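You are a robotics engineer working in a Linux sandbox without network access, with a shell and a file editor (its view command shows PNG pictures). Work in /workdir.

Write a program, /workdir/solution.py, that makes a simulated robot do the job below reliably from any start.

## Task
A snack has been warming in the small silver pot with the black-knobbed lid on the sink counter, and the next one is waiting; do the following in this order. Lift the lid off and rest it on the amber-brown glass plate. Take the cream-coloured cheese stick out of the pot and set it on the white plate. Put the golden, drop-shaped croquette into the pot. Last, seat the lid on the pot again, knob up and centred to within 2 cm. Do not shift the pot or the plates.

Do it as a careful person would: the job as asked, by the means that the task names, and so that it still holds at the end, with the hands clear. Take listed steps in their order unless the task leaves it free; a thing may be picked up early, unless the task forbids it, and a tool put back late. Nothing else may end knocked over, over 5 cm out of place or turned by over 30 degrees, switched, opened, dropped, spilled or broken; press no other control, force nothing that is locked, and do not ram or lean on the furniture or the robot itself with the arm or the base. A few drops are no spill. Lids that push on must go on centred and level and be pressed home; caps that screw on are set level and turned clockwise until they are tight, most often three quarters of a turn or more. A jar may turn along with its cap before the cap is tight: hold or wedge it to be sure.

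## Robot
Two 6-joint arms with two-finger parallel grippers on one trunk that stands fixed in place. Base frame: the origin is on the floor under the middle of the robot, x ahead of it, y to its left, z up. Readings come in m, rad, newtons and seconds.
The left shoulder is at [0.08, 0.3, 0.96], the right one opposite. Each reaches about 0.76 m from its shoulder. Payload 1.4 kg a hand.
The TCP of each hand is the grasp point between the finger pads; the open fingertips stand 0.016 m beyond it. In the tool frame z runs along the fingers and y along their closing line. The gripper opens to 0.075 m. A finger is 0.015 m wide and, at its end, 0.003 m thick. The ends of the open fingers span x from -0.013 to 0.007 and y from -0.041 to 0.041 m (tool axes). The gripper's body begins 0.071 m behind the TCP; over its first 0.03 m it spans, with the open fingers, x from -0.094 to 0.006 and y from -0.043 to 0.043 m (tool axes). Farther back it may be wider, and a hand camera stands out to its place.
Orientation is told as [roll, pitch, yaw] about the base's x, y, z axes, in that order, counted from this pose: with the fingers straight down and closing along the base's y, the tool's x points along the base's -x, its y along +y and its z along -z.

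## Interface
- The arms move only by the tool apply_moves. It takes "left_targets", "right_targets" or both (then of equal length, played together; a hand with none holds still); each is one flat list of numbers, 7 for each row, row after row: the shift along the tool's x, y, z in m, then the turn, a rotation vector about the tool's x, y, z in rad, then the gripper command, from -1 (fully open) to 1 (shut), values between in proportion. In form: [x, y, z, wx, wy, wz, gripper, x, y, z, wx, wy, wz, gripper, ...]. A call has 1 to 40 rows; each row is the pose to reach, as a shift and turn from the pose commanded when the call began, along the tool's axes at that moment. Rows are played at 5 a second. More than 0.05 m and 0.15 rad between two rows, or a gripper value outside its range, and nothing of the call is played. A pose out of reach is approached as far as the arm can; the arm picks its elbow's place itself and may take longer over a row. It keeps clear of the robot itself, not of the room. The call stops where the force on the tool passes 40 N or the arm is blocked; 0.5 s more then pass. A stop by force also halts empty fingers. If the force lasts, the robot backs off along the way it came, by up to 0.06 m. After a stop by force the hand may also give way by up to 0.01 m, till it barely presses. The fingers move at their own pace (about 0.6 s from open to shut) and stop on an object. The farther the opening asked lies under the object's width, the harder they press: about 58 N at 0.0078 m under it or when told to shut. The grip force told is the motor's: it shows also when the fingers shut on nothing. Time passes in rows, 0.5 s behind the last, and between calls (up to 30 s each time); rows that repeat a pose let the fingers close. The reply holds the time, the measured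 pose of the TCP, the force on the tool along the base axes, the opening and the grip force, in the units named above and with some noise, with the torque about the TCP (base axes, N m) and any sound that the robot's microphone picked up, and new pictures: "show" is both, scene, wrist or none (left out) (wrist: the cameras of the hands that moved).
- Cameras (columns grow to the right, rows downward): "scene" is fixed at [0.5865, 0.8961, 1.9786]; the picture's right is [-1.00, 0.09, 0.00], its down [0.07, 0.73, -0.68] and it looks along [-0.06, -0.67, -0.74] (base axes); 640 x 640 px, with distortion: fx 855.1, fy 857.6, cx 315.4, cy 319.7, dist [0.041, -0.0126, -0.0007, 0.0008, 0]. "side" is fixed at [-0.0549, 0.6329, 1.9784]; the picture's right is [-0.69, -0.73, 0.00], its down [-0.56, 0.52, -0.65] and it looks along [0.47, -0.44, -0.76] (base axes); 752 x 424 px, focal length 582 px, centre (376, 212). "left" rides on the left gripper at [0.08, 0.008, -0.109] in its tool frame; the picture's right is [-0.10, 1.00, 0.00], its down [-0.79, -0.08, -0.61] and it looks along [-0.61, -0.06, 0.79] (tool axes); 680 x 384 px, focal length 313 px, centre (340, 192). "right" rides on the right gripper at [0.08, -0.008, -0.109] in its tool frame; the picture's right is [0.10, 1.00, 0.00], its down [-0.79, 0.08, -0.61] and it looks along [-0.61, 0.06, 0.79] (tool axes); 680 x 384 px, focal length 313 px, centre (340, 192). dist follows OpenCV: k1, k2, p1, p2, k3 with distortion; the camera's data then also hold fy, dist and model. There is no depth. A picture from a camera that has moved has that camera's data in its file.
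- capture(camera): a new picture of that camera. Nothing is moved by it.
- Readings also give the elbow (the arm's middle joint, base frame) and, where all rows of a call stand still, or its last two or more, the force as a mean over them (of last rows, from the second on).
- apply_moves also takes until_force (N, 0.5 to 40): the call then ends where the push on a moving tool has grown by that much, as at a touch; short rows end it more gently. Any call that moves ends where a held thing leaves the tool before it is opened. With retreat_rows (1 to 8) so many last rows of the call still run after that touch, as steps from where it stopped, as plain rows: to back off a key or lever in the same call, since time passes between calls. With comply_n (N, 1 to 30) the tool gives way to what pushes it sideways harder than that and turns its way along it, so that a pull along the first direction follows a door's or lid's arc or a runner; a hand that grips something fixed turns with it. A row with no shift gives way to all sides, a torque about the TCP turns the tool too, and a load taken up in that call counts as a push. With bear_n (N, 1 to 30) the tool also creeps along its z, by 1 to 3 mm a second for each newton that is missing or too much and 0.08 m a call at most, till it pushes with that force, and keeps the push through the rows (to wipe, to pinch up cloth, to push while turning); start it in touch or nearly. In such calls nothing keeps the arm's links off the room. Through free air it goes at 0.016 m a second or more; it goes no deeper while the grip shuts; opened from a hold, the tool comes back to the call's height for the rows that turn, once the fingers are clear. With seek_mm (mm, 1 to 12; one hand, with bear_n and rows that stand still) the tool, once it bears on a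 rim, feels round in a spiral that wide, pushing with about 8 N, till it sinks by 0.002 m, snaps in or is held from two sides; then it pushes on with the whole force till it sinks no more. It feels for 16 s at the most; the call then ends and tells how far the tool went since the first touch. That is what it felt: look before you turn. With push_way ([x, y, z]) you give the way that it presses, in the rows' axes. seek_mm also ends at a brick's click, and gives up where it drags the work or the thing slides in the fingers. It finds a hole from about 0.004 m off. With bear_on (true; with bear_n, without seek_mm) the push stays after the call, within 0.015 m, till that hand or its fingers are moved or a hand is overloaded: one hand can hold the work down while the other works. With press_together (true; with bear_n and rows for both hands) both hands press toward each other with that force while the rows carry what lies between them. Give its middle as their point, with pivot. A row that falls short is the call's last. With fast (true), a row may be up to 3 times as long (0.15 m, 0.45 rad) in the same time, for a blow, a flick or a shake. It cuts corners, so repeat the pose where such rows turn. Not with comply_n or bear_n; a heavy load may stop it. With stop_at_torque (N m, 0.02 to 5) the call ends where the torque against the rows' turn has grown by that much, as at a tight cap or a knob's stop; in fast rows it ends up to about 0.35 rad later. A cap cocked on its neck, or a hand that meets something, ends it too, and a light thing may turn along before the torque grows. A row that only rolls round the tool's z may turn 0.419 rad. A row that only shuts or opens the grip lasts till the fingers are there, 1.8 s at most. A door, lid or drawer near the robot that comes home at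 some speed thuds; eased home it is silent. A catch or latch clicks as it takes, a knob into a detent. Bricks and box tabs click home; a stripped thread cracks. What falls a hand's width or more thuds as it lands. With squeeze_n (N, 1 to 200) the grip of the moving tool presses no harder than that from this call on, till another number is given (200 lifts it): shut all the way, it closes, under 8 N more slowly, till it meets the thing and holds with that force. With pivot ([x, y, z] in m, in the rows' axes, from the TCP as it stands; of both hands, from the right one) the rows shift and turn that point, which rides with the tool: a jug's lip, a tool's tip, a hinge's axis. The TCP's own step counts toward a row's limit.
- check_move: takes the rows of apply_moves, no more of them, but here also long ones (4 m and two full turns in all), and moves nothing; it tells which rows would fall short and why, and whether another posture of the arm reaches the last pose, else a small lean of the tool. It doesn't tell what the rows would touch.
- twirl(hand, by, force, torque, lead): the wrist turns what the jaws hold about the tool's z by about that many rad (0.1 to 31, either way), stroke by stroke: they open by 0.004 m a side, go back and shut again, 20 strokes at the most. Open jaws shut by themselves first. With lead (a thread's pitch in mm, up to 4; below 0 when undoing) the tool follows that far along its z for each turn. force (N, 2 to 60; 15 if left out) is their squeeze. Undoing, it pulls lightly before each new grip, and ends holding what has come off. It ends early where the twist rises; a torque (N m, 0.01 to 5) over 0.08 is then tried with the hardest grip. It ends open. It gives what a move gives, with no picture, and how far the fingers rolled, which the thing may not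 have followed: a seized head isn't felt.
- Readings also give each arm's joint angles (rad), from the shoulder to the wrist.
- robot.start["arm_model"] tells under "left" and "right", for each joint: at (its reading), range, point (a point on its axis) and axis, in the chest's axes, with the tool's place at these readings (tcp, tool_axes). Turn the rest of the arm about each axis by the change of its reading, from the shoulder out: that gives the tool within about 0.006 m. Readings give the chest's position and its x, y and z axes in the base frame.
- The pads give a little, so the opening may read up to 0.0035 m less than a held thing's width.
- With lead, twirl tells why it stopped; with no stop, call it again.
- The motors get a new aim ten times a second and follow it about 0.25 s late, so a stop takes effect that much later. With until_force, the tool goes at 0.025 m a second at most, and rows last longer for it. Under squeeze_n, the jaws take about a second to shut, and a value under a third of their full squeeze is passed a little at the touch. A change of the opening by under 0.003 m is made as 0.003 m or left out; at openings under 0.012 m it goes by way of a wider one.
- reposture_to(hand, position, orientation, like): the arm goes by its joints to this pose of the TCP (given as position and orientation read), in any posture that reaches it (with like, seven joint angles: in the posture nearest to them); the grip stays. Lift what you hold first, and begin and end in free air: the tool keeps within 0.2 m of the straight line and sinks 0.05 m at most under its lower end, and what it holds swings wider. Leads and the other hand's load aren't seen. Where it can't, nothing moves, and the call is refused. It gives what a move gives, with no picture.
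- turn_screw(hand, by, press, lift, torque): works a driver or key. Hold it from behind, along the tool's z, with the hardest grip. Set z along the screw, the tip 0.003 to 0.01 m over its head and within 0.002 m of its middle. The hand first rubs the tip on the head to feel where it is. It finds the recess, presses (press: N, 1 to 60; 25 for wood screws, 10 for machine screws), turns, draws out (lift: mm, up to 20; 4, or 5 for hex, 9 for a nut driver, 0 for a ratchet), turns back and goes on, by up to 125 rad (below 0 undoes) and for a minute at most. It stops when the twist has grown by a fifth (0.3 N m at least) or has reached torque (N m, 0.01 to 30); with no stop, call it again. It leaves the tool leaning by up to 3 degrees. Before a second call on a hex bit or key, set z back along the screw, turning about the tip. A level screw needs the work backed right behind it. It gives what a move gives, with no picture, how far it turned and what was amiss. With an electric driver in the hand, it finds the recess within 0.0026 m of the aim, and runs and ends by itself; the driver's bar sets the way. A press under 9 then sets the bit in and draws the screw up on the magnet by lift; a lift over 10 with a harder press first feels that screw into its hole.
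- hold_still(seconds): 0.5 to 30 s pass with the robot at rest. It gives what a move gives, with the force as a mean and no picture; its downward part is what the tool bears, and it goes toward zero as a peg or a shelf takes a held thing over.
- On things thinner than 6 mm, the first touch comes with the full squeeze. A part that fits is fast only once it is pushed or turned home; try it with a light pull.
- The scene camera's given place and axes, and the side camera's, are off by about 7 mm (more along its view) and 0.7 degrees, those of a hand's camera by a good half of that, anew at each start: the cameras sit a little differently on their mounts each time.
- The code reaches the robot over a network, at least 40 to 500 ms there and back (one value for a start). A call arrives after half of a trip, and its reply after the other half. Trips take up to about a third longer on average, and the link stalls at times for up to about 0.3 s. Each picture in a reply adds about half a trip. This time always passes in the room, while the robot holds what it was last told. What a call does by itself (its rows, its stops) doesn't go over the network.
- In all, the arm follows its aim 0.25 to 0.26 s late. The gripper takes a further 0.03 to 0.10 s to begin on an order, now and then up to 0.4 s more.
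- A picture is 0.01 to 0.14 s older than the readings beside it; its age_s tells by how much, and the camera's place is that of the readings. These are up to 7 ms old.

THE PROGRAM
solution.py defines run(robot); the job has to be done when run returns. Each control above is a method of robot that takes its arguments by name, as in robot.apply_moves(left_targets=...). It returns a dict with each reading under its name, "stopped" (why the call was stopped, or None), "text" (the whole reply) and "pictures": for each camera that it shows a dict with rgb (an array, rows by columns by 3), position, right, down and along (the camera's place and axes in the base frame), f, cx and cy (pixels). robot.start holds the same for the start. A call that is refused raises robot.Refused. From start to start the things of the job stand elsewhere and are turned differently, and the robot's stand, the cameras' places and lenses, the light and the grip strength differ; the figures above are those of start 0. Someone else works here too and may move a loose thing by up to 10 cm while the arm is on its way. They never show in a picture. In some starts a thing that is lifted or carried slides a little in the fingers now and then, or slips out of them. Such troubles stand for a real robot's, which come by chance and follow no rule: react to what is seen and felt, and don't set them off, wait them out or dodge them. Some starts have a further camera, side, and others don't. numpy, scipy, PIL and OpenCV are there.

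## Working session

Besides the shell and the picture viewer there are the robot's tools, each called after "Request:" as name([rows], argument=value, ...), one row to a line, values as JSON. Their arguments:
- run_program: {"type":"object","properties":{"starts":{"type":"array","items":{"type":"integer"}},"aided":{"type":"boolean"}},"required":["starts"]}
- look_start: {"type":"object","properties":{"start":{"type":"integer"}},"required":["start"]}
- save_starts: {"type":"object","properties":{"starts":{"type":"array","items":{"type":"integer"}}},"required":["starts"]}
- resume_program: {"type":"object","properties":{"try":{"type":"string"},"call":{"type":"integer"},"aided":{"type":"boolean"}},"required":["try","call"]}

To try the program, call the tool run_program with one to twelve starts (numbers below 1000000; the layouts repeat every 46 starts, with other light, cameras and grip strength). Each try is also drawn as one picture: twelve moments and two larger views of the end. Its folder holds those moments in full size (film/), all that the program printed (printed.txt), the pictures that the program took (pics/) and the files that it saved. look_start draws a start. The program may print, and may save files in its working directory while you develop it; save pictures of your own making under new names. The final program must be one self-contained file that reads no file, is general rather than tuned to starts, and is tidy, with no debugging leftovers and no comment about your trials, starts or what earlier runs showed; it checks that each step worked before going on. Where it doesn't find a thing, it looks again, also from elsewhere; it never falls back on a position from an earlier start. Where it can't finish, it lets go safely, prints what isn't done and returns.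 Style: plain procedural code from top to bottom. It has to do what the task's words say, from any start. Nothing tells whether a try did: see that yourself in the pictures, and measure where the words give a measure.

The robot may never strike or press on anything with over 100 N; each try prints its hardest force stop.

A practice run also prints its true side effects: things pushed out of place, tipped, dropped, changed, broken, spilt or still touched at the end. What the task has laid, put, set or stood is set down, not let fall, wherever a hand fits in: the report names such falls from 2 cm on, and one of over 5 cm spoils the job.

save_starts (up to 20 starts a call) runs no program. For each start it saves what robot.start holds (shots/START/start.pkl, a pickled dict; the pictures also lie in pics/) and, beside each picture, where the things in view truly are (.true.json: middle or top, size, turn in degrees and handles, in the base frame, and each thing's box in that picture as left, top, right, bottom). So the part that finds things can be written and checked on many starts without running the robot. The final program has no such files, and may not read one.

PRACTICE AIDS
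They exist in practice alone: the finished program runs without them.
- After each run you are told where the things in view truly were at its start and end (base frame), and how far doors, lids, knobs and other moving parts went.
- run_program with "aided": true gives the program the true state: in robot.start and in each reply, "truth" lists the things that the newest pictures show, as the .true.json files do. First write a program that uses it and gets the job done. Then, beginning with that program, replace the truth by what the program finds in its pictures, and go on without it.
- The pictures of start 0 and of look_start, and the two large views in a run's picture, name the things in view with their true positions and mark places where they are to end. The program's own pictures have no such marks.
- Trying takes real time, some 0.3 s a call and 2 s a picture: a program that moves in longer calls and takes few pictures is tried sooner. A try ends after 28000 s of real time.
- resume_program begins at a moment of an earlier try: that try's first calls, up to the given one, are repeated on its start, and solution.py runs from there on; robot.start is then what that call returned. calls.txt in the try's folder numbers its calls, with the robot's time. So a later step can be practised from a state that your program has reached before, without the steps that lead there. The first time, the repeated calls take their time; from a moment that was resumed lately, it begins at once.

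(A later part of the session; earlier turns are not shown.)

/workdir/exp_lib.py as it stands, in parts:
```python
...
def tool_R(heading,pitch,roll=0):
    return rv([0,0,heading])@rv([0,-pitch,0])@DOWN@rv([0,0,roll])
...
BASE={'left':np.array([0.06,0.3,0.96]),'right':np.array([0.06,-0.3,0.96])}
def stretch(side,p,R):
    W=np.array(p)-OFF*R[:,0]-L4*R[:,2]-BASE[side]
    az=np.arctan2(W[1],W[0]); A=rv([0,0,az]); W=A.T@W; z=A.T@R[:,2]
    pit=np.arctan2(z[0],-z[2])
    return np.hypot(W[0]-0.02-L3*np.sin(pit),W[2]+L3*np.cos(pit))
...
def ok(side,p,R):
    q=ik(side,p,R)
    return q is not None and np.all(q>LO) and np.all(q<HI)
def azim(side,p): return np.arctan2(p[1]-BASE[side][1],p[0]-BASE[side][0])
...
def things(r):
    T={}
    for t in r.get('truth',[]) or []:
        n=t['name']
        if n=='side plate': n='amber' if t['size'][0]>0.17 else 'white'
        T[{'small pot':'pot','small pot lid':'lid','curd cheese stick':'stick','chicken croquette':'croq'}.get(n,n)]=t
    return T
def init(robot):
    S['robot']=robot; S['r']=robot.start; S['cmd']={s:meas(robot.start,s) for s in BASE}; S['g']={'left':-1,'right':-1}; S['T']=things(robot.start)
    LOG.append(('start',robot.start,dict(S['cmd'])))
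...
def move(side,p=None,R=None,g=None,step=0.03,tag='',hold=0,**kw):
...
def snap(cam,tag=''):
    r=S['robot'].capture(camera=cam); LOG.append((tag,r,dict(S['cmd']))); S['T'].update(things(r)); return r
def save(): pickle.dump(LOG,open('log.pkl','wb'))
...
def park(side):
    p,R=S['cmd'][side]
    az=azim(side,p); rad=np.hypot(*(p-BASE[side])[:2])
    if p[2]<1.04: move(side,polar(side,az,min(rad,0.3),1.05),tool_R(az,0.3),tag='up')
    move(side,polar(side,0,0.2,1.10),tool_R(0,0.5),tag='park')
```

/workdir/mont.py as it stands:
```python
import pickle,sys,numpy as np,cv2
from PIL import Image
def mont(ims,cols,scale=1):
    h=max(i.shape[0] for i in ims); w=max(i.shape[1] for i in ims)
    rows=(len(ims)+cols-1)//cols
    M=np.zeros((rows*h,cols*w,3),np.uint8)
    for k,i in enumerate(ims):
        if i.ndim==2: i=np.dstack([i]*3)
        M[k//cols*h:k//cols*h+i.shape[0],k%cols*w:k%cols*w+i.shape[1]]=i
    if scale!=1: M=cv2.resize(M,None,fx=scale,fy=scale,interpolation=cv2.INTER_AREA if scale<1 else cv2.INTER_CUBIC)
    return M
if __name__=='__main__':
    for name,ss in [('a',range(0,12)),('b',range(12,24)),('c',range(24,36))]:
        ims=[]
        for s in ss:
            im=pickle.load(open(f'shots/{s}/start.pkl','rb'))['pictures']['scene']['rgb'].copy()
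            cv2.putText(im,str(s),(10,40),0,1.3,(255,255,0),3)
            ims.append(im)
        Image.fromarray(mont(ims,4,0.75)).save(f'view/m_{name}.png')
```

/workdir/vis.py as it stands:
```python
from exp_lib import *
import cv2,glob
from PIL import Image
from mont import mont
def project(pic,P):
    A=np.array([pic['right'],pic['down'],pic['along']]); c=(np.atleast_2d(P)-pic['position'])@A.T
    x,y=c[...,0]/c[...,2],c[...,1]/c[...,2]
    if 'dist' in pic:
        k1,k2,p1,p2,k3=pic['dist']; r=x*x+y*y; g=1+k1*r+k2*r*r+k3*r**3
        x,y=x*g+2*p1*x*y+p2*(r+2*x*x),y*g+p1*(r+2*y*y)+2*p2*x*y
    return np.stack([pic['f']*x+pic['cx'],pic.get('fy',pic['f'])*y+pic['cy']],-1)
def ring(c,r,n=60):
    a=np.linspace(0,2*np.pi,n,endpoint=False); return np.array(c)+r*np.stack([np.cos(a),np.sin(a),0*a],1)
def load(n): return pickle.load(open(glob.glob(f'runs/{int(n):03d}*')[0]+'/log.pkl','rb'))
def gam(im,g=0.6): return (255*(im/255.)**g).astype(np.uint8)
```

View /workdir/view/a.png

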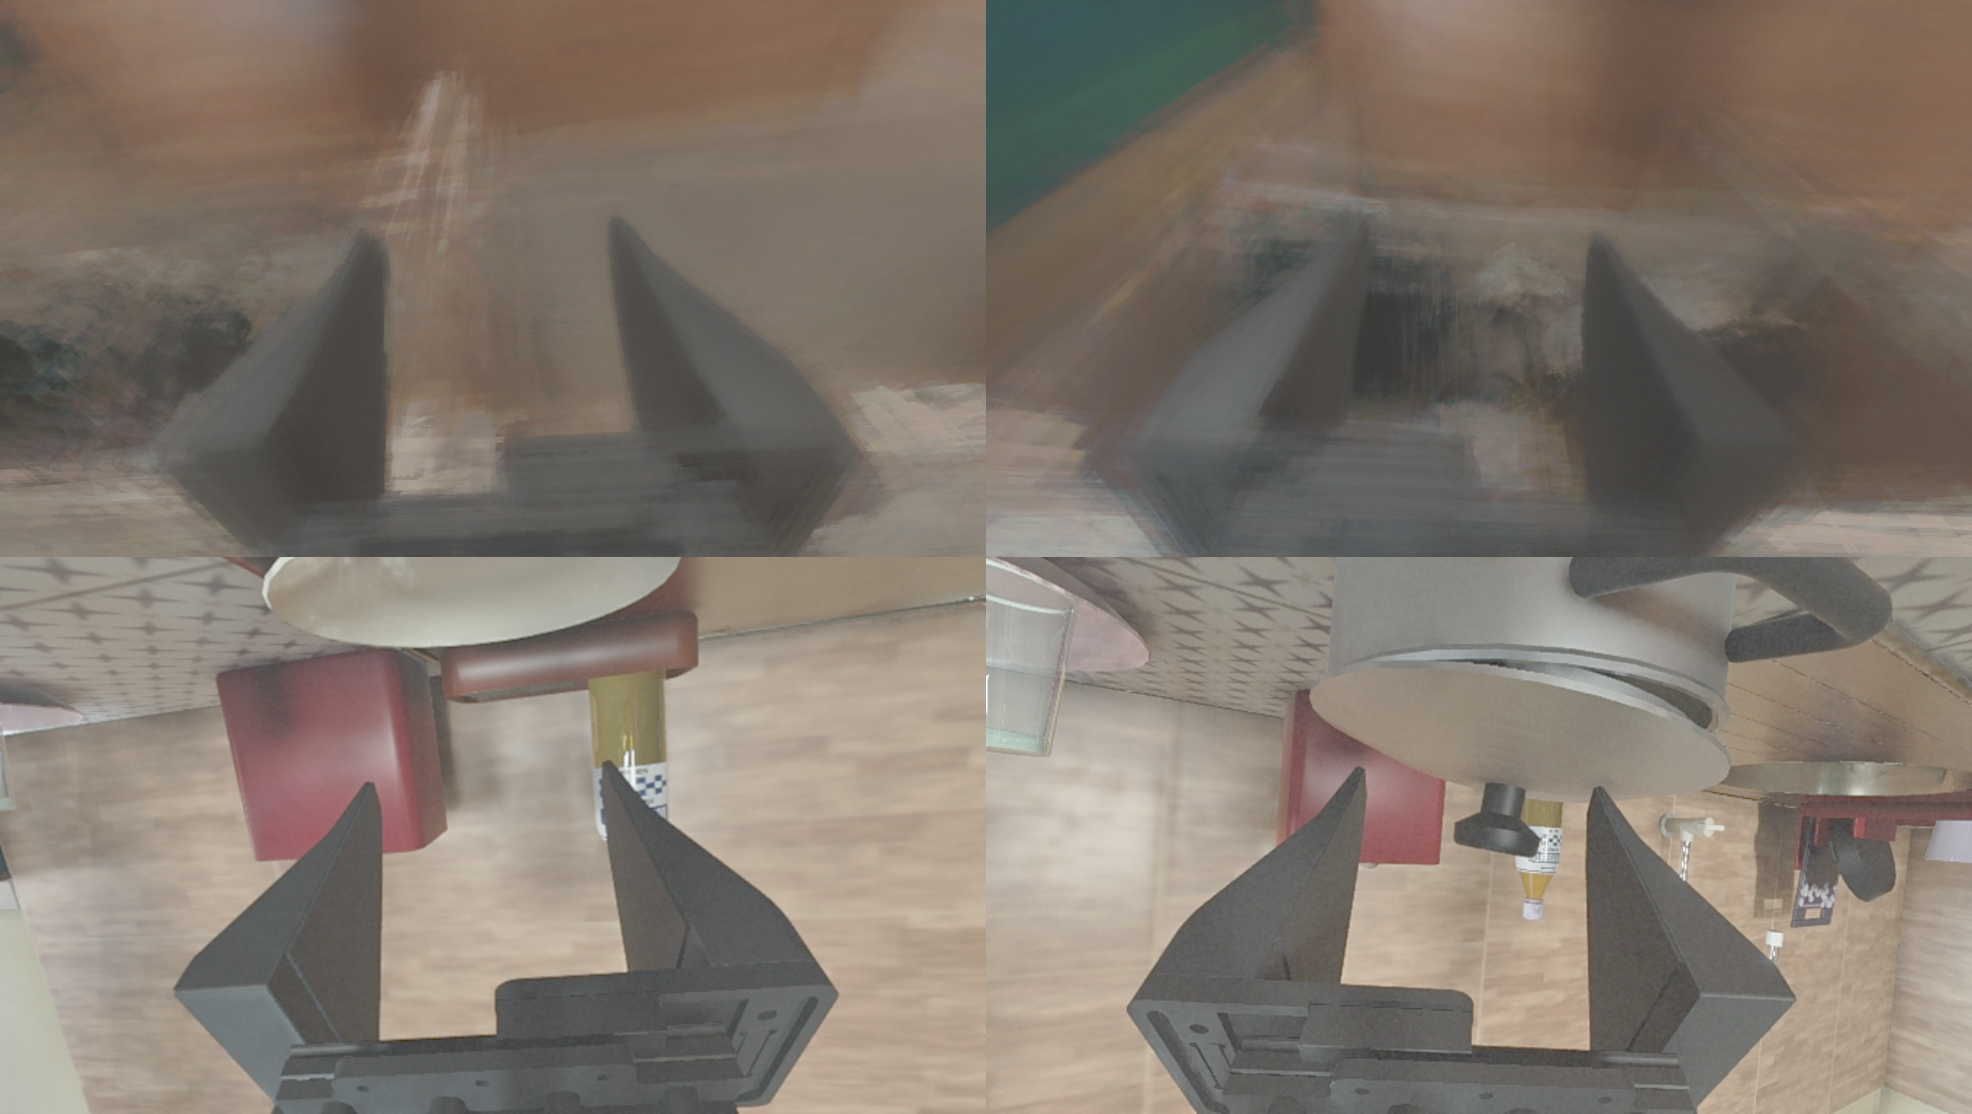

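```bash
cd /workdir; python3 - <<'E'
from vis import *
import json
from kin import truth
rows={}; crops={}
for s in range(36):
    r=pickle.load(open(f'shots/{s}/start.pkl','rb'))
    for c in ['scene','side']:
        p=r['pictures'][c]
        for t in json.load(open(f'shots/{s}/pics/000_{c}.true.json'))['things']:
            n=t['name']
            if n=='side plate': n='amber' if t['size'][0]>0.17 else 'white'
            if n not in('amber','white','chicken croquette','small pot lid'): continue
            l,tp,rr,b=t['box']; w,h=rr-l,b-tp
            a=p['rgb'][int(tp+.35*h):int(b-.25*h)+1,int(l+.3*w):int(rr-.3*w)+1].reshape(-1,3)
            m=np.median(a,0)+4.; g=np.median(p['rgb'].reshape(-1,3),0)
            rows.setdefault(n,[]).append([np.log(m[0]/m[1]),np.log(m[1]/m[2]),m[1],m[1]/g[1]])
            if n=='chicken croquette':
                crops.setdefault(c,[]).append(cv2.resize(cv2.getRectSubPix(p['rgb'],(52,52),((l+rr)/2,(tp+b)/2)),None,fx=3,fy=3,interpolation=cv2.INTER_CUBIC))
for n,v in rows.items():
    print(n,len(v)); print(np.round(np.percentile(v,[0,5,25,50,75,95,100],axis=0).T,2))
side=[pickle.load(open(f'shots/{s}/start.pkl','rb'))['pictures']['side'] for s in range(36)]
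print([tuple(np.round(p['position'],2).tolist()) for p in side[:12]])
A=mont(crops['scene']+crops['side'],12); B=mont([side[s]['rgb'] for s in (3,14,16,29,31,32)],3,1872/2256)
Image.fromarray(np.vstack([A,B])).save('view/a.png')
E
```

```text
small pot lid 72
[[-2.800e-01 -8.000e-02 -4.000e-02 -1.000e-02  4.000e-02  1.000e-01
   1.300e-01]
 [-6.000e-02 -5.000e-02  1.000e-02  3.000e-02  8.000e-02  1.400e-01
   1.700e-01]
 [ 6.000e+01  6.255e+01  7.188e+01  8.150e+01  9.600e+01  1.069e+02
   1.240e+02]
 [ 1.010e+00  1.220e+00  1.300e+00  1.590e+00  1.880e+00  2.290e+00
   2.550e+00]]
amber 72
[[ 0.1   0.2   0.27  0.36  0.43  0.49  0.59]
 [ 0.13  0.22  0.31  0.4   0.5   0.59  0.73]
 [27.   31.55 37.   42.   50.   57.9  68.  ]
 [ 0.54  0.59  0.67  0.8   1.    1.11  1.19]]
white 72
[[-1.900e-01  2.000e-02  5.000e-02  8.000e-02  1.000e-01  1.700e-01
   2.000e-01]
 [ 6.000e-02  1.300e-01  1.700e-01  1.900e-01  2.200e-01  2.700e-01
   3.100e-01]
 [ 6.600e+01  7.155e+01  7.875e+01  8.500e+01  9.125e+01  1.030e+02
   1.140e+02]
 [ 1.220e+00  1.340e+00  1.510e+00  1.640e+00  1.760e+00  1.940e+00
   2.100e+00]]
chicken croquette 72
[[2.0000e-02 1.5000e-01 2.3000e-01 2.9000e-01 3.5000e-01 4.5000e-01
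  4.9000e-01]
 [9.0000e-02 5.4000e-01 6.5000e-01 6.9000e-01 7.4000e-01 8.0000e-01
  8.3000e-01]
 [2.4000e+01 4.0200e+01 4.8750e+01 5.9000e+01 7.9250e+01 1.1198e+02
  1.2700e+02]
 [4.6000e-01 7.1000e-01 9.4000e-01 1.1200e+00 1.5000e+00 2.0500e+00
  2.4500e+00]]
[(-0.05, 0.63, 1.98), (0.08, -0.5, 1.62), (0.86, -0.65, 1.62), (-0.06, -1.0, 1.81), (0.23, 0.43, 1.77), (0.16, -0.74, 1.92), (0.75, -0.67, 1.52), (0.78, -0.68, 1.56), (0.11, 0.44, 1.7), (0.16, 0.69, 2.01), (0.75, 0.4, 1.81), (0.28, -0.58, 1.75)]
```

View /workdir/view/a.png

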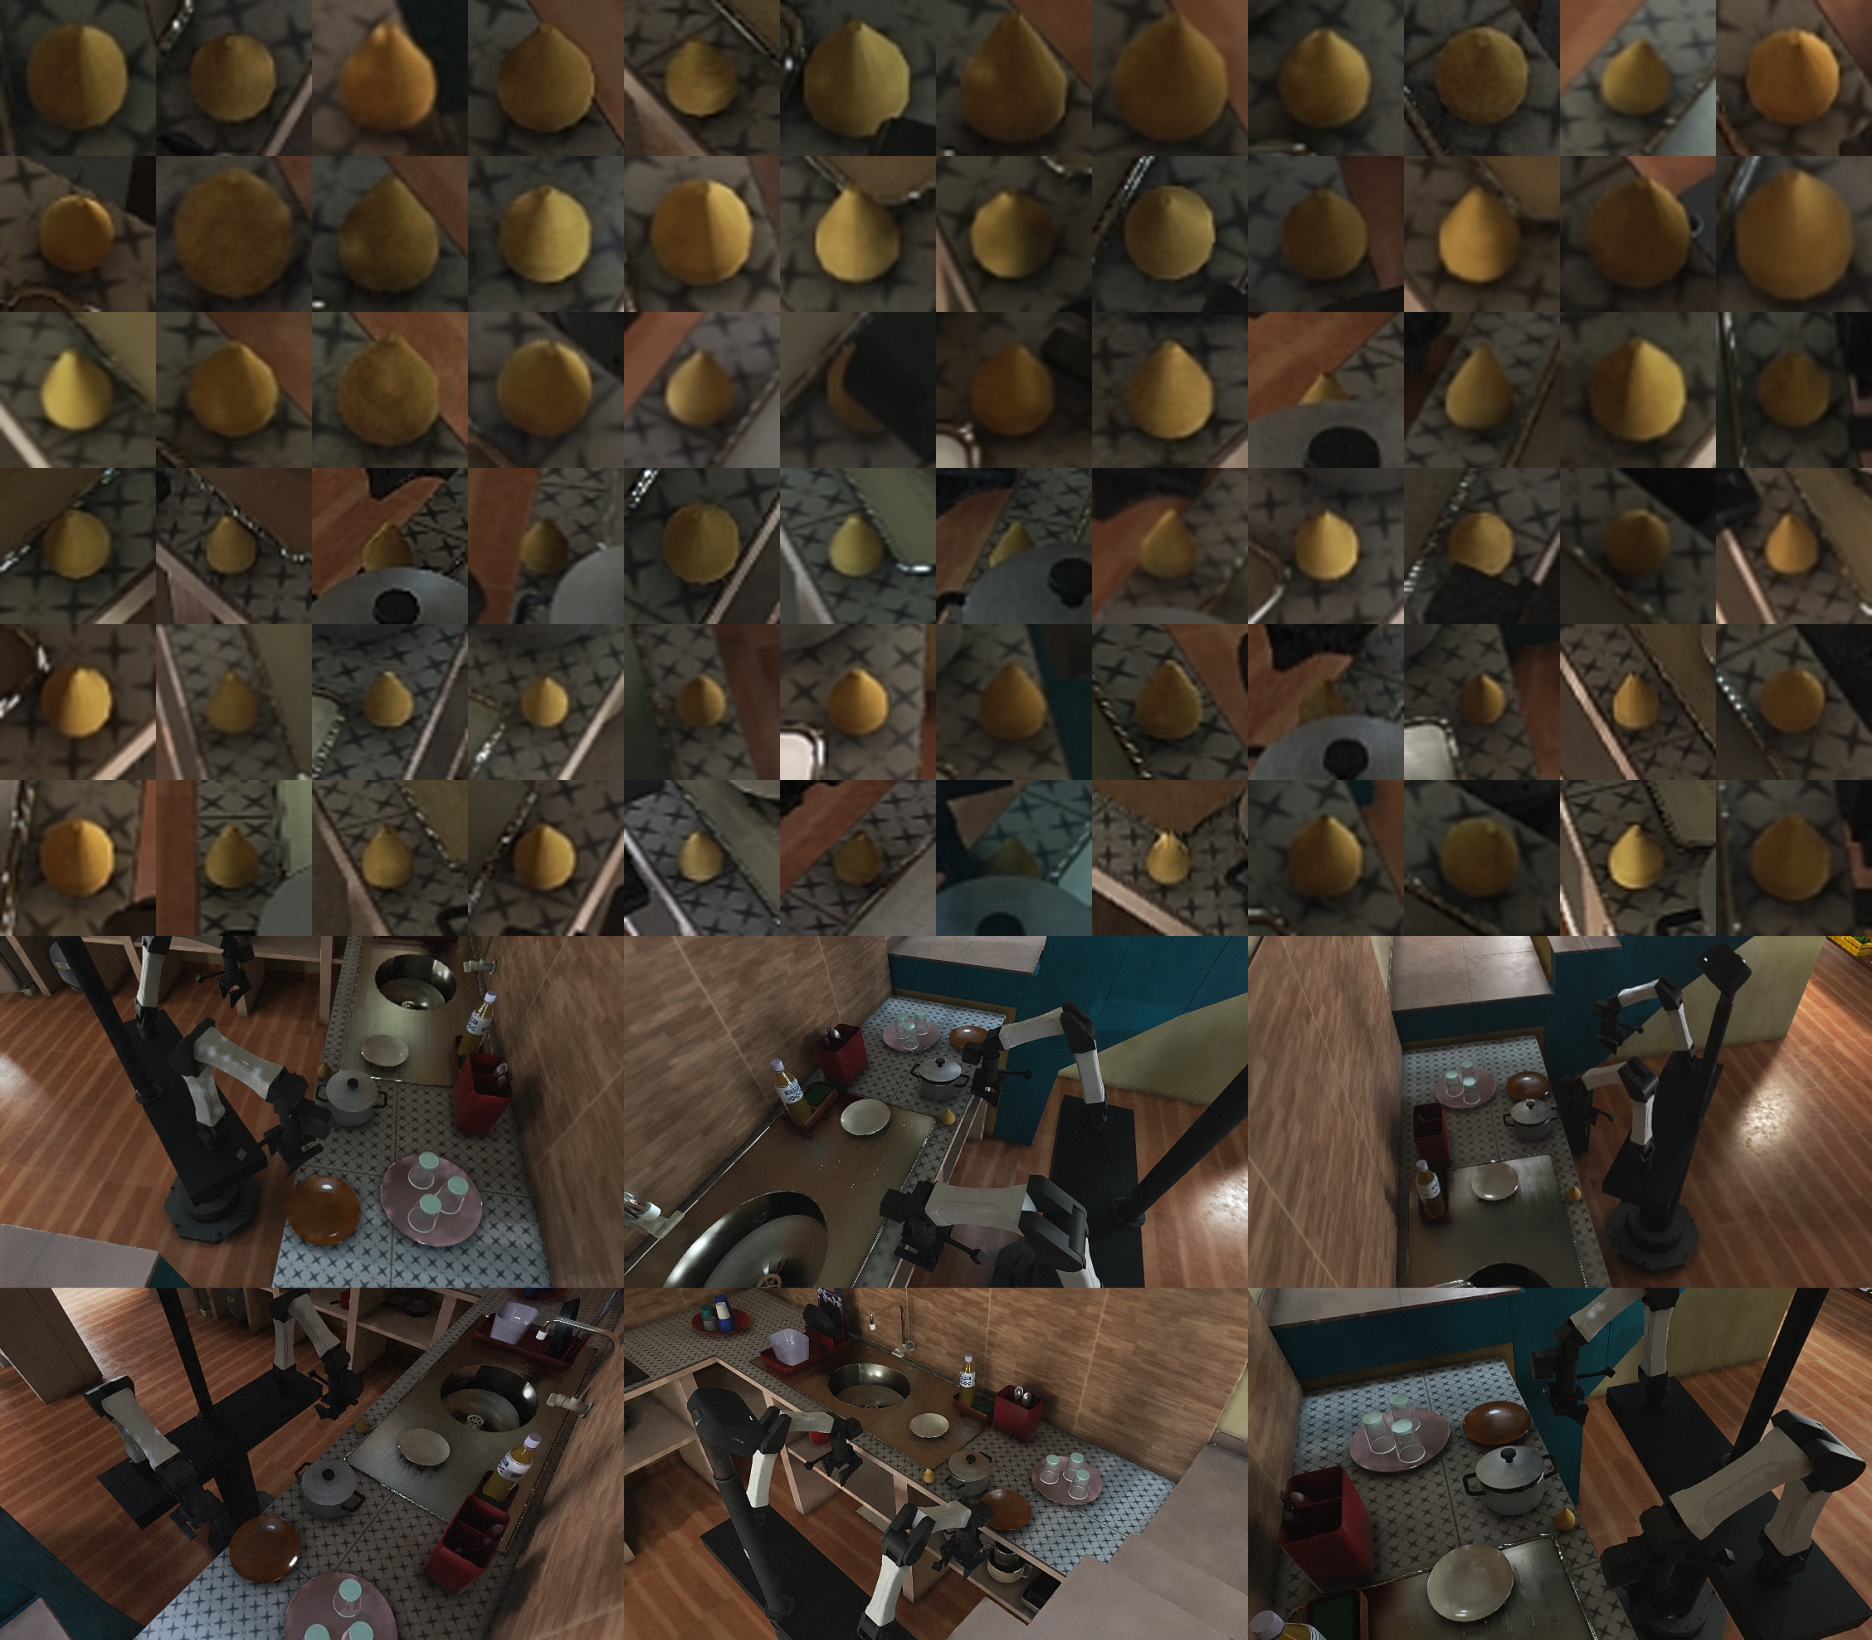

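```bash
cd /workdir; mkdir -p src; cat > vproto.py <<'E'
from types import SimpleNamespace as Record
import cv2, numpy as np
from scipy.spatial.transform import Rotation
UP=np.array([0,0,1.])
def unit(v): return np.asarray(v,float)/max(np.linalg.norm(v),1e-12)
def turn(v): return Rotation.from_rotvec(v).as_matrix()
def frame_on(axis):
    x=unit(np.cross([0,1,0] if abs(axis[1])<0.9 else [1,0,0],axis))
    return np.column_stack([x,np.cross(axis,x),axis])
def revolve(profile,count=48):
    a=np.linspace(0,2*np.pi,count,endpoint=False)
    return np.concatenate([np.column_stack([r*np.cos(a),r*np.sin(a),np.full(count,z)]) for r,z in np.array(profile)/1000])
def part(profile,samples,cue=None,band=(-1e3,1e3)):
    return Record(cloud=revolve(profile),samples=samples,cue=cue,band=np.array(band)/1000)
def make_view(pic):
    log=np.log(cv2.GaussianBlur(np.asarray(pic['rgb'],np.float32),(0,0),0.7)+6)
    r,g,b=log.transpose(2,0,1); light=(r+g+b)/3
    image=np.dstack([light-np.percentile(light,70),r-g,g-b]).astype(np.float32)
    return Record(origin=np.array(pic['position'],float),axes=Rotation.from_matrix([pic['right'],pic['down'],pic['along']]).as_matrix(),
        focal=np.array([pic['f'],pic.get('fy',pic['f'])]),middle=np.array([pic['cx'],pic['cy']]),dist=pic.get('dist'),image=image,free=np.ones(light.shape,np.float32),rgb=pic['rgb'])
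def project(view,P):
    c=(P-view.origin)@view.axes.T
    d=np.maximum(c[...,2],0.01); x,y=c[...,0]/d,c[...,1]/d
    if view.dist is not None:
        k1,k2,p1,p2,k3=view.dist; r=np.minimum(x*x+y*y,1); g=1+k1*r+k2*r*r+k3*r**3
        x,y=x*g+2*p1*x*y+p2*(r+2*x*x),y*g+p1*(r+2*y*y)+2*p2*x*y
    return np.stack([x,y],-1)*view.focal+view.middle-0.5
def sample(image,uv):
    return cv2.remap(image,uv.astype(np.float32),None,cv2.INTER_LINEAR,borderMode=cv2.BORDER_CONSTANT)
def outline(view,parts,centre,axis):
    R=frame_on(axis); P,N,C=[],[],[]
    for p in parts:
        cloud=p.cloud@R.T; uv=project(view,centre+cloud)
        k=cv2.convexHull(uv.astype(np.float32),returnPoints=False)[:,0]; k=np.append(k,k[0])
        seg=np.diff(uv[k],axis=0); ln=np.linalg.norm(seg,axis=1); s=np.append(0,np.cumsum(ln))
        t=(np.arange(p.samples)+.5)/p.samples*s[-1]; i=np.searchsorted(s,t)-1
        pts=cloud[k[i]]+((t-s[i])/ln[i])[:,None]*(cloud[k[i+1]]-cloud[k[i]])
        keep=(pts@axis>p.band[0])&(pts@axis<p.band[1])
        P.append(pts[keep]); N.append((seg[i][:,::-1]*[1,-1]/ln[i][:,None])[keep]); C.append(np.tile(p.cue or (0,0,0),(keep.sum(),1)))
    return np.concatenate(P),np.concatenate(N),np.concatenate(C)
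def edges(view,uv,N,C,reach):
    s=np.arange(-np.ceil(reach)-2,np.ceil(reach)+3)
    line=uv[:,None]+s[None,:,None]*N[:,None]; T=(N[:,::-1]*[1,-1])[:,None]
    rows=[sample(view.image,line+k*T) for k in (-1.5,0,1.5)]
    v=sum(rows)/3; d=(v[:,:-2]-v[:,2:])/2; along=(rows[0]-rows[2])[:,1:-1]/3
    has=C.any(1)[:,None]
    g=np.where(has,np.maximum((d*C[:,None]).sum(2),0),np.linalg.norm(d*[1,1.5,1.5],axis=2))
    a=np.where(has,np.abs((along*C[:,None]).sum(2)),np.linalg.norm(along*[1,1.5,1.5],axis=2))
    free=sample(view.free,line)>0.99; free=free[:,:-4]&free[:,4:]
    m=g[:,1:-1]; peak=(m>=g[:,:-2])&(m>g[:,2:])&free
    q=m*m/(m*m+0.03**2)*(m*m/(m*m+2*a[:,1:-1]**2+1e-9))*peak
    k=np.argmax(q*(m/(m.max(1,keepdims=True)+1e-6))**0.3*np.exp(-(s[2:-2]/reach)**2),1); i=np.arange(len(k))
    l,c,r=g[i,k],g[i,k+1],g[i,k+2]
    off=s[2:-2][k]+np.clip(0.5*(l-r)/np.minimum(l-2*c+r,-1e-6),-.5,.5)
    return off,q[i,k],free[:,free.shape[1]//2]
def fit(view,parts,centre,axis,lean=0.1,reaches=(8,6,4,3,2,2,1.5),axis0=None):
    centre=np.array(centre,float); axis0=axis if axis0 is None else axis0
    for reach in reaches:
        P,N,C=outline(view,parts,centre,axis); uv=project(view,centre+P)
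        off,q,seen=edges(view,uv,N,C,reach)
        F=frame_on(axis)
        moves=[np.broadcast_to(e,P.shape) for e in np.eye(3)]+[np.cross(e,P) for e in F.T[:2]]
        J=np.column_stack([((project(view,centre+P+1e-4*m)-uv)*N).sum(1)/1e-4 for m in moves])
        prior=np.array([1/0.02**2]*3+[4/lean**2]*2); want=np.append(np.zeros(3),F.T[:2]@np.cross(axis,axis0))
        x=np.zeros(5)
        for sc in (reach,reach/2,reach/3):
            w=q/(1+((off-J@x)/max(sc,.6))**2)**2
            H=J.T@(J*w[:,None])+np.diag(prior)
            x=np.linalg.solve(H,J.T@(w*off)+prior*want)
        centre=centre+x[:3]; axis=turn(F[:,:2]@x[3:])@axis
    good=q*np.exp(-((off-J@x)/1.3)**2)
    return Record(centre=centre,axis=axis,score=good[seen].sum()/max(seen.sum(),.5*len(seen)),sd=np.sqrt(np.diag(np.linalg.inv(H))),good=good,seen=seen)
def draw(im,view,parts,f,z,col=(0,255,0)):
    P,N,C=outline(view,parts,f.centre,f.axis)
    for u in project(view,f.centre+P): cv2.circle(im,tuple(int(round(x)) for x in ((u+.5)*z-.5)),1,col,-1)
DARK=(-1,0,0); GOLD=(0.2,-0.3,1)
def lid_parts(rim=2.,dome=16.,neck=29.,sh=35.,top=41.,rc=16.,rs=7.5,rn=10.5):
    return [part([(74,0),(74,rim),(55,rim+(dome-rim)*.42),(35,rim+(dome-rim)*.75),(10,dome)],70),part([(rn,neck),(rc,sh),(rc-.5,top)],30,DARK),part([(rs,dome),(rs,neck)],12,DARK,(0,neck-3))]
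def pot_parts(rb=66,rw=68,h=73.5,foot=0):
    return [part([(rb,foot),(rw,70)],80,None,(-1,69)),part([(70,h)],60)]
CROQ=[(12,0),(19,6),(22,15),(20.5,24),(3,56)]
E
python3 - <<'E'
from vis import load,things,gam,Image,mont,meas
from vproto import *
L=load(4); T=things(L[0][1])
ims=[]
for i,c in [(8,'right'),(10,'right'),(12,'right'),(18,'left'),(20,'left'),(21,'left')]:
    p=L[i][1]['pictures'][c]; v=make_view(p); im=cv2.resize(gam(p['rgb']),None,fx=2.5,fy=2.5,interpolation=cv2.INTER_CUBIC)
    if c=='right':
        v.axes=turn([np.radians(-5.5),0,0])@v.axes
        if i>=10: v.origin[2]-=0.005
    else: v.axes=turn([0,np.radians(-1),0])@v.axes
    for n,z,parts,ax in [('pot',.92,pot_parts(),UP),('lid',1.004,lid_parts(),unit([0.008,-.12,1])),('croq',.92,[part(CROQ,50,GOLD)],UP),('white',.946,[part([(78,0)],70)],UP)]:
        cen=np.array(T[n]['centre'][:2]+[z])
        f=fit(v,parts,cen,ax); 
        if f.score>0.2:
            draw(im,v,parts,f,2.5); print(i,n,np.round(1000*(f.centre-cen),1),np.round(np.degrees(f.axis[:2]),1),round(f.score,2),np.round(f.sd*[1000,1000,1000,57,57],1))
    x0={8:450,10:500,12:500,18:0,20:400,21:0}[i]; y0={18:200,21:200}.get(i,0)
    ims.append(im[y0:y0+600,x0:x0+1000][::-1,::-1])
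Image.fromarray(mont(ims,2)).save('view/a.png')
E
```

```text
8 pot [-5.8 -4.2 15.3] [-1.  -0.1] 0.54 [1.5 0.9 1.5 0.5 0.4]
8 lid [7.8 8.2 1.5] [-1.4 -6.7] 0.56 [2.3 1.5 1.4 0.4 0.5]
8 croq [ 8.4 -7.3  2.9] [-1.5  1. ] 0.8 [2.6 6.1 3.  2.6 1.6]
8 white [-34.5 -32.1  20.9] [-1.6  3. ] 0.48 [5.8 6.  3.2 0.8 0.7]
10 lid [-2.6  1.5  5.1] [-1.5 -9.6] 0.34 [0.9 0.7 0.5 0.3 0.3]
10 croq [ 18.3  69.  -16.9] [ 0.2 -0.1] 0.23 [ 3.7 14.3  5.2  2.8  2.8]
10 white [-17.3 -35.   16.3] [-0.6 -0.2] 0.47 [2.7 3.2 1.5 0.6 0.4]
12 lid [-7.4 -2.7  4.7] [-0.  -6.4] 0.25 [0.6 0.5 0.2 0.3 0.3]
18 pot [-17.8  22.4  16.9] [1.4 0.5] 0.43 [1.8 1.4 0.9 0.3 0.4]
18 lid [ 24.4 -16.7  -7.6] [-3.2 -6.1] 0.45 [4.3 3.8 1.8 0.4 0.4]
18 croq [-6.  -0.7  2.6] [-0.  1.] 0.79 [2.3 0.6 2.5 1.1 2.3]
18 white [-13.7   7.    3.5] [-1.3  0.8] 0.7 [9.  0.7 4.1 0.5 0.6]
20 croq [ 0.1 -0.3 -1.7] [-1.3  1. ] 0.75 [0.8 0.4 1.  0.7 1.6]
20 white [-13.5   6.4   2.5] [-1.3  0.8] 0.47 [4.2 0.7 1.6 0.6 0.4]
21 pot [-8.  11.1  7.9] [ 3.  -1.9] 0.43 [1.  1.1 0.9 0.4 0.4]
21 lid [ 9.8 -2.3  0. ] [-1.2 -4.3] 0.68 [1.9 1.9 1.  0.3 0.3]
21 croq [-2.2 -6.7  0.4] [-0.6  1.5] 0.73 [3.6 1.1 3.4 1.  1.5]
21 white [-9.4 -0.9  1.1] [-1.4  1. ] 0.94 [2.7 0.4 1.4 0.3 0.4]
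```

View /workdir/view/a.png

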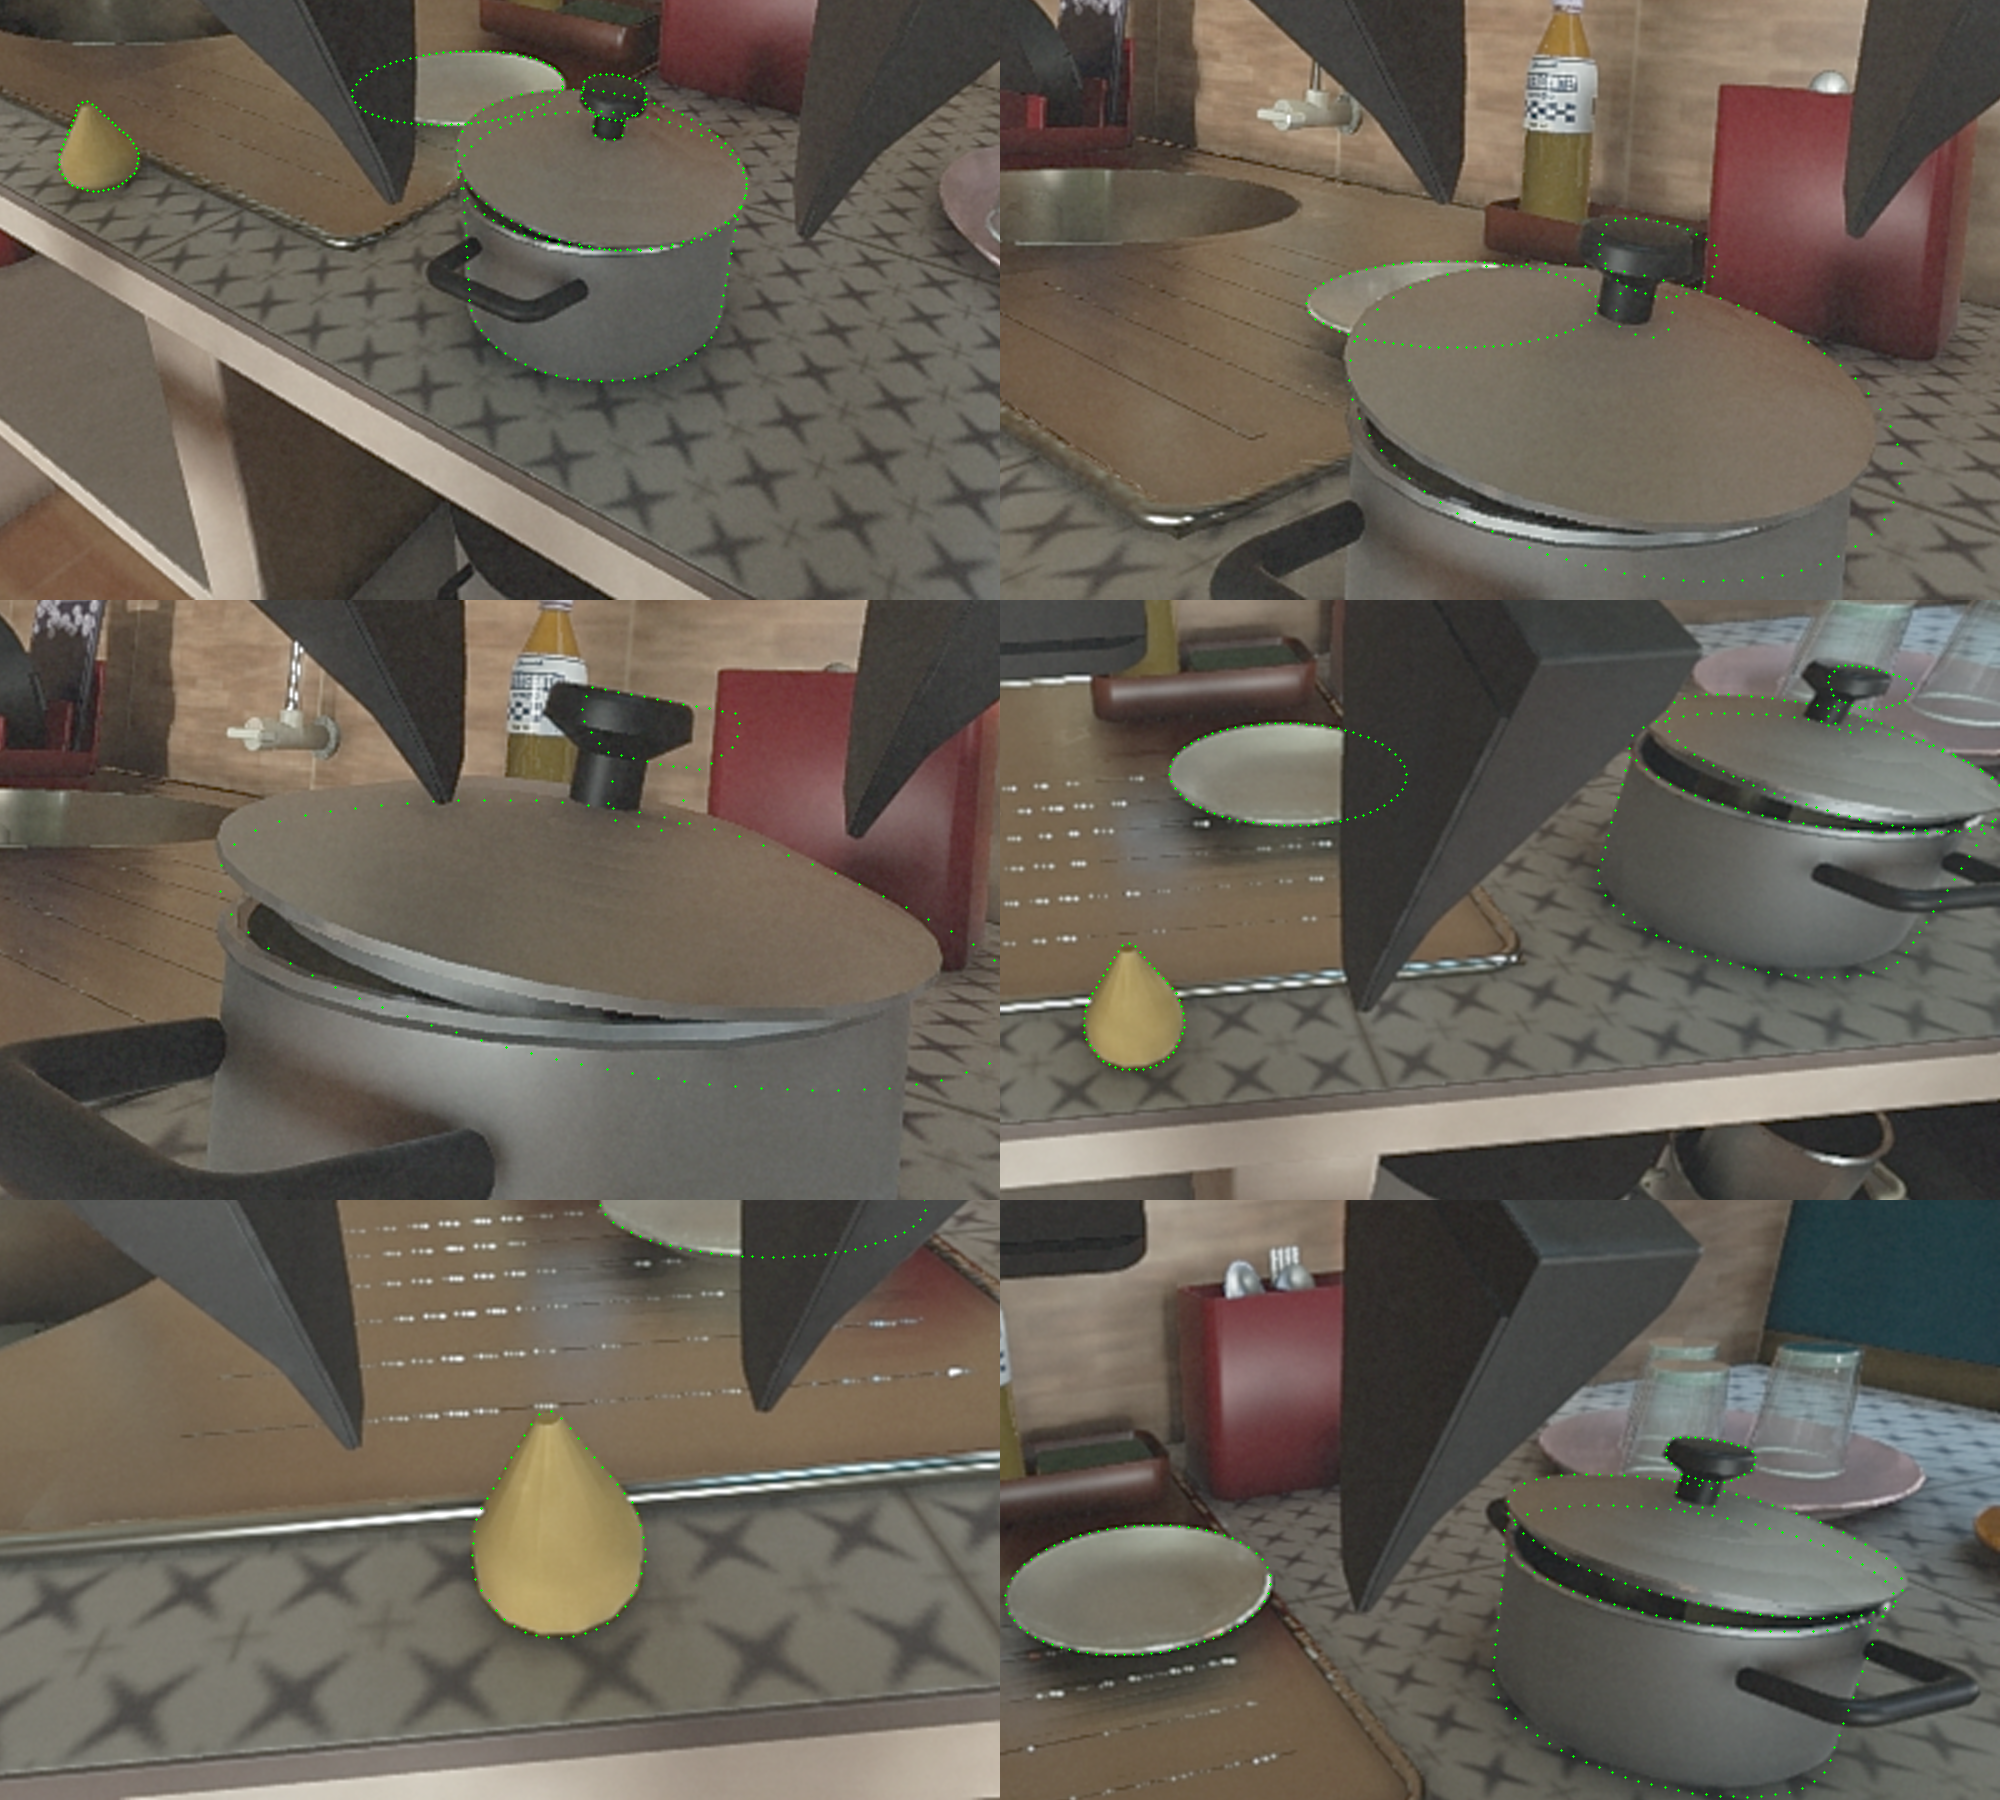

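```bash
cd /workdir
cat > exp2.py <<'E'
def run(robot):
    try: main(robot)
    finally: save()
def view_pose(side,k,d,al,head=0,row=10):
    az=azim(side,k)+np.radians(head); u=np.array([np.cos(az),np.sin(az),0]); Z=np.array([0,0,1.])
    for a in range(al,5,-1):
        cam=k-d*np.cos(np.radians(a))*u+d*np.sin(np.radians(a))*Z
        R=tool_R(az,np.radians(52+row-a)); p=cam-R@[0.08,0,-0.109]
        if ok(side,p,R) and stretch(side,p,R)<0.505: return p,R
def main(robot):
    init(robot); T=S['T']
    for s in BASE: park(s)
    for c in ('scene','side'):
        if c in robot.start['pictures']: snap(c,'parked')
    for side,names in [('right',['pot','amber']),('left',['pot','white','croq'])]:
        for n in names:
            k=np.array(T[n]['centre'])
            if n=='pot': k[2]=0.995
            vs={'pot':[(0.38,45,0,10),(0.3,42,12,10),(0.3,42,-12,10),(0.3,25,0,10),(0.24,40,0,12),(0.21,35,0,16),(0.3,42,0,10)],'croq':[(0.32,50,0,10),(0.25,35,0,15),(0.2,35,0,15),(0.32,50,0,10)]}.get(n,[(0.36,45,0,10),(0.25,35,0,15),(0.2,25,0,18),(0.3,40,0,15)])
            for d,al,head,row in vs:
                pr=view_pose(side,k,d,al,head,row)
                if pr is None or (n=='pot' and pr[0][2]<1.055): continue
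                move(side,*pr,tag=n,show='wrist')
        park(side)
E
cat exp_lib.py exp2.py > solution.py
```

```text
(no output)
```

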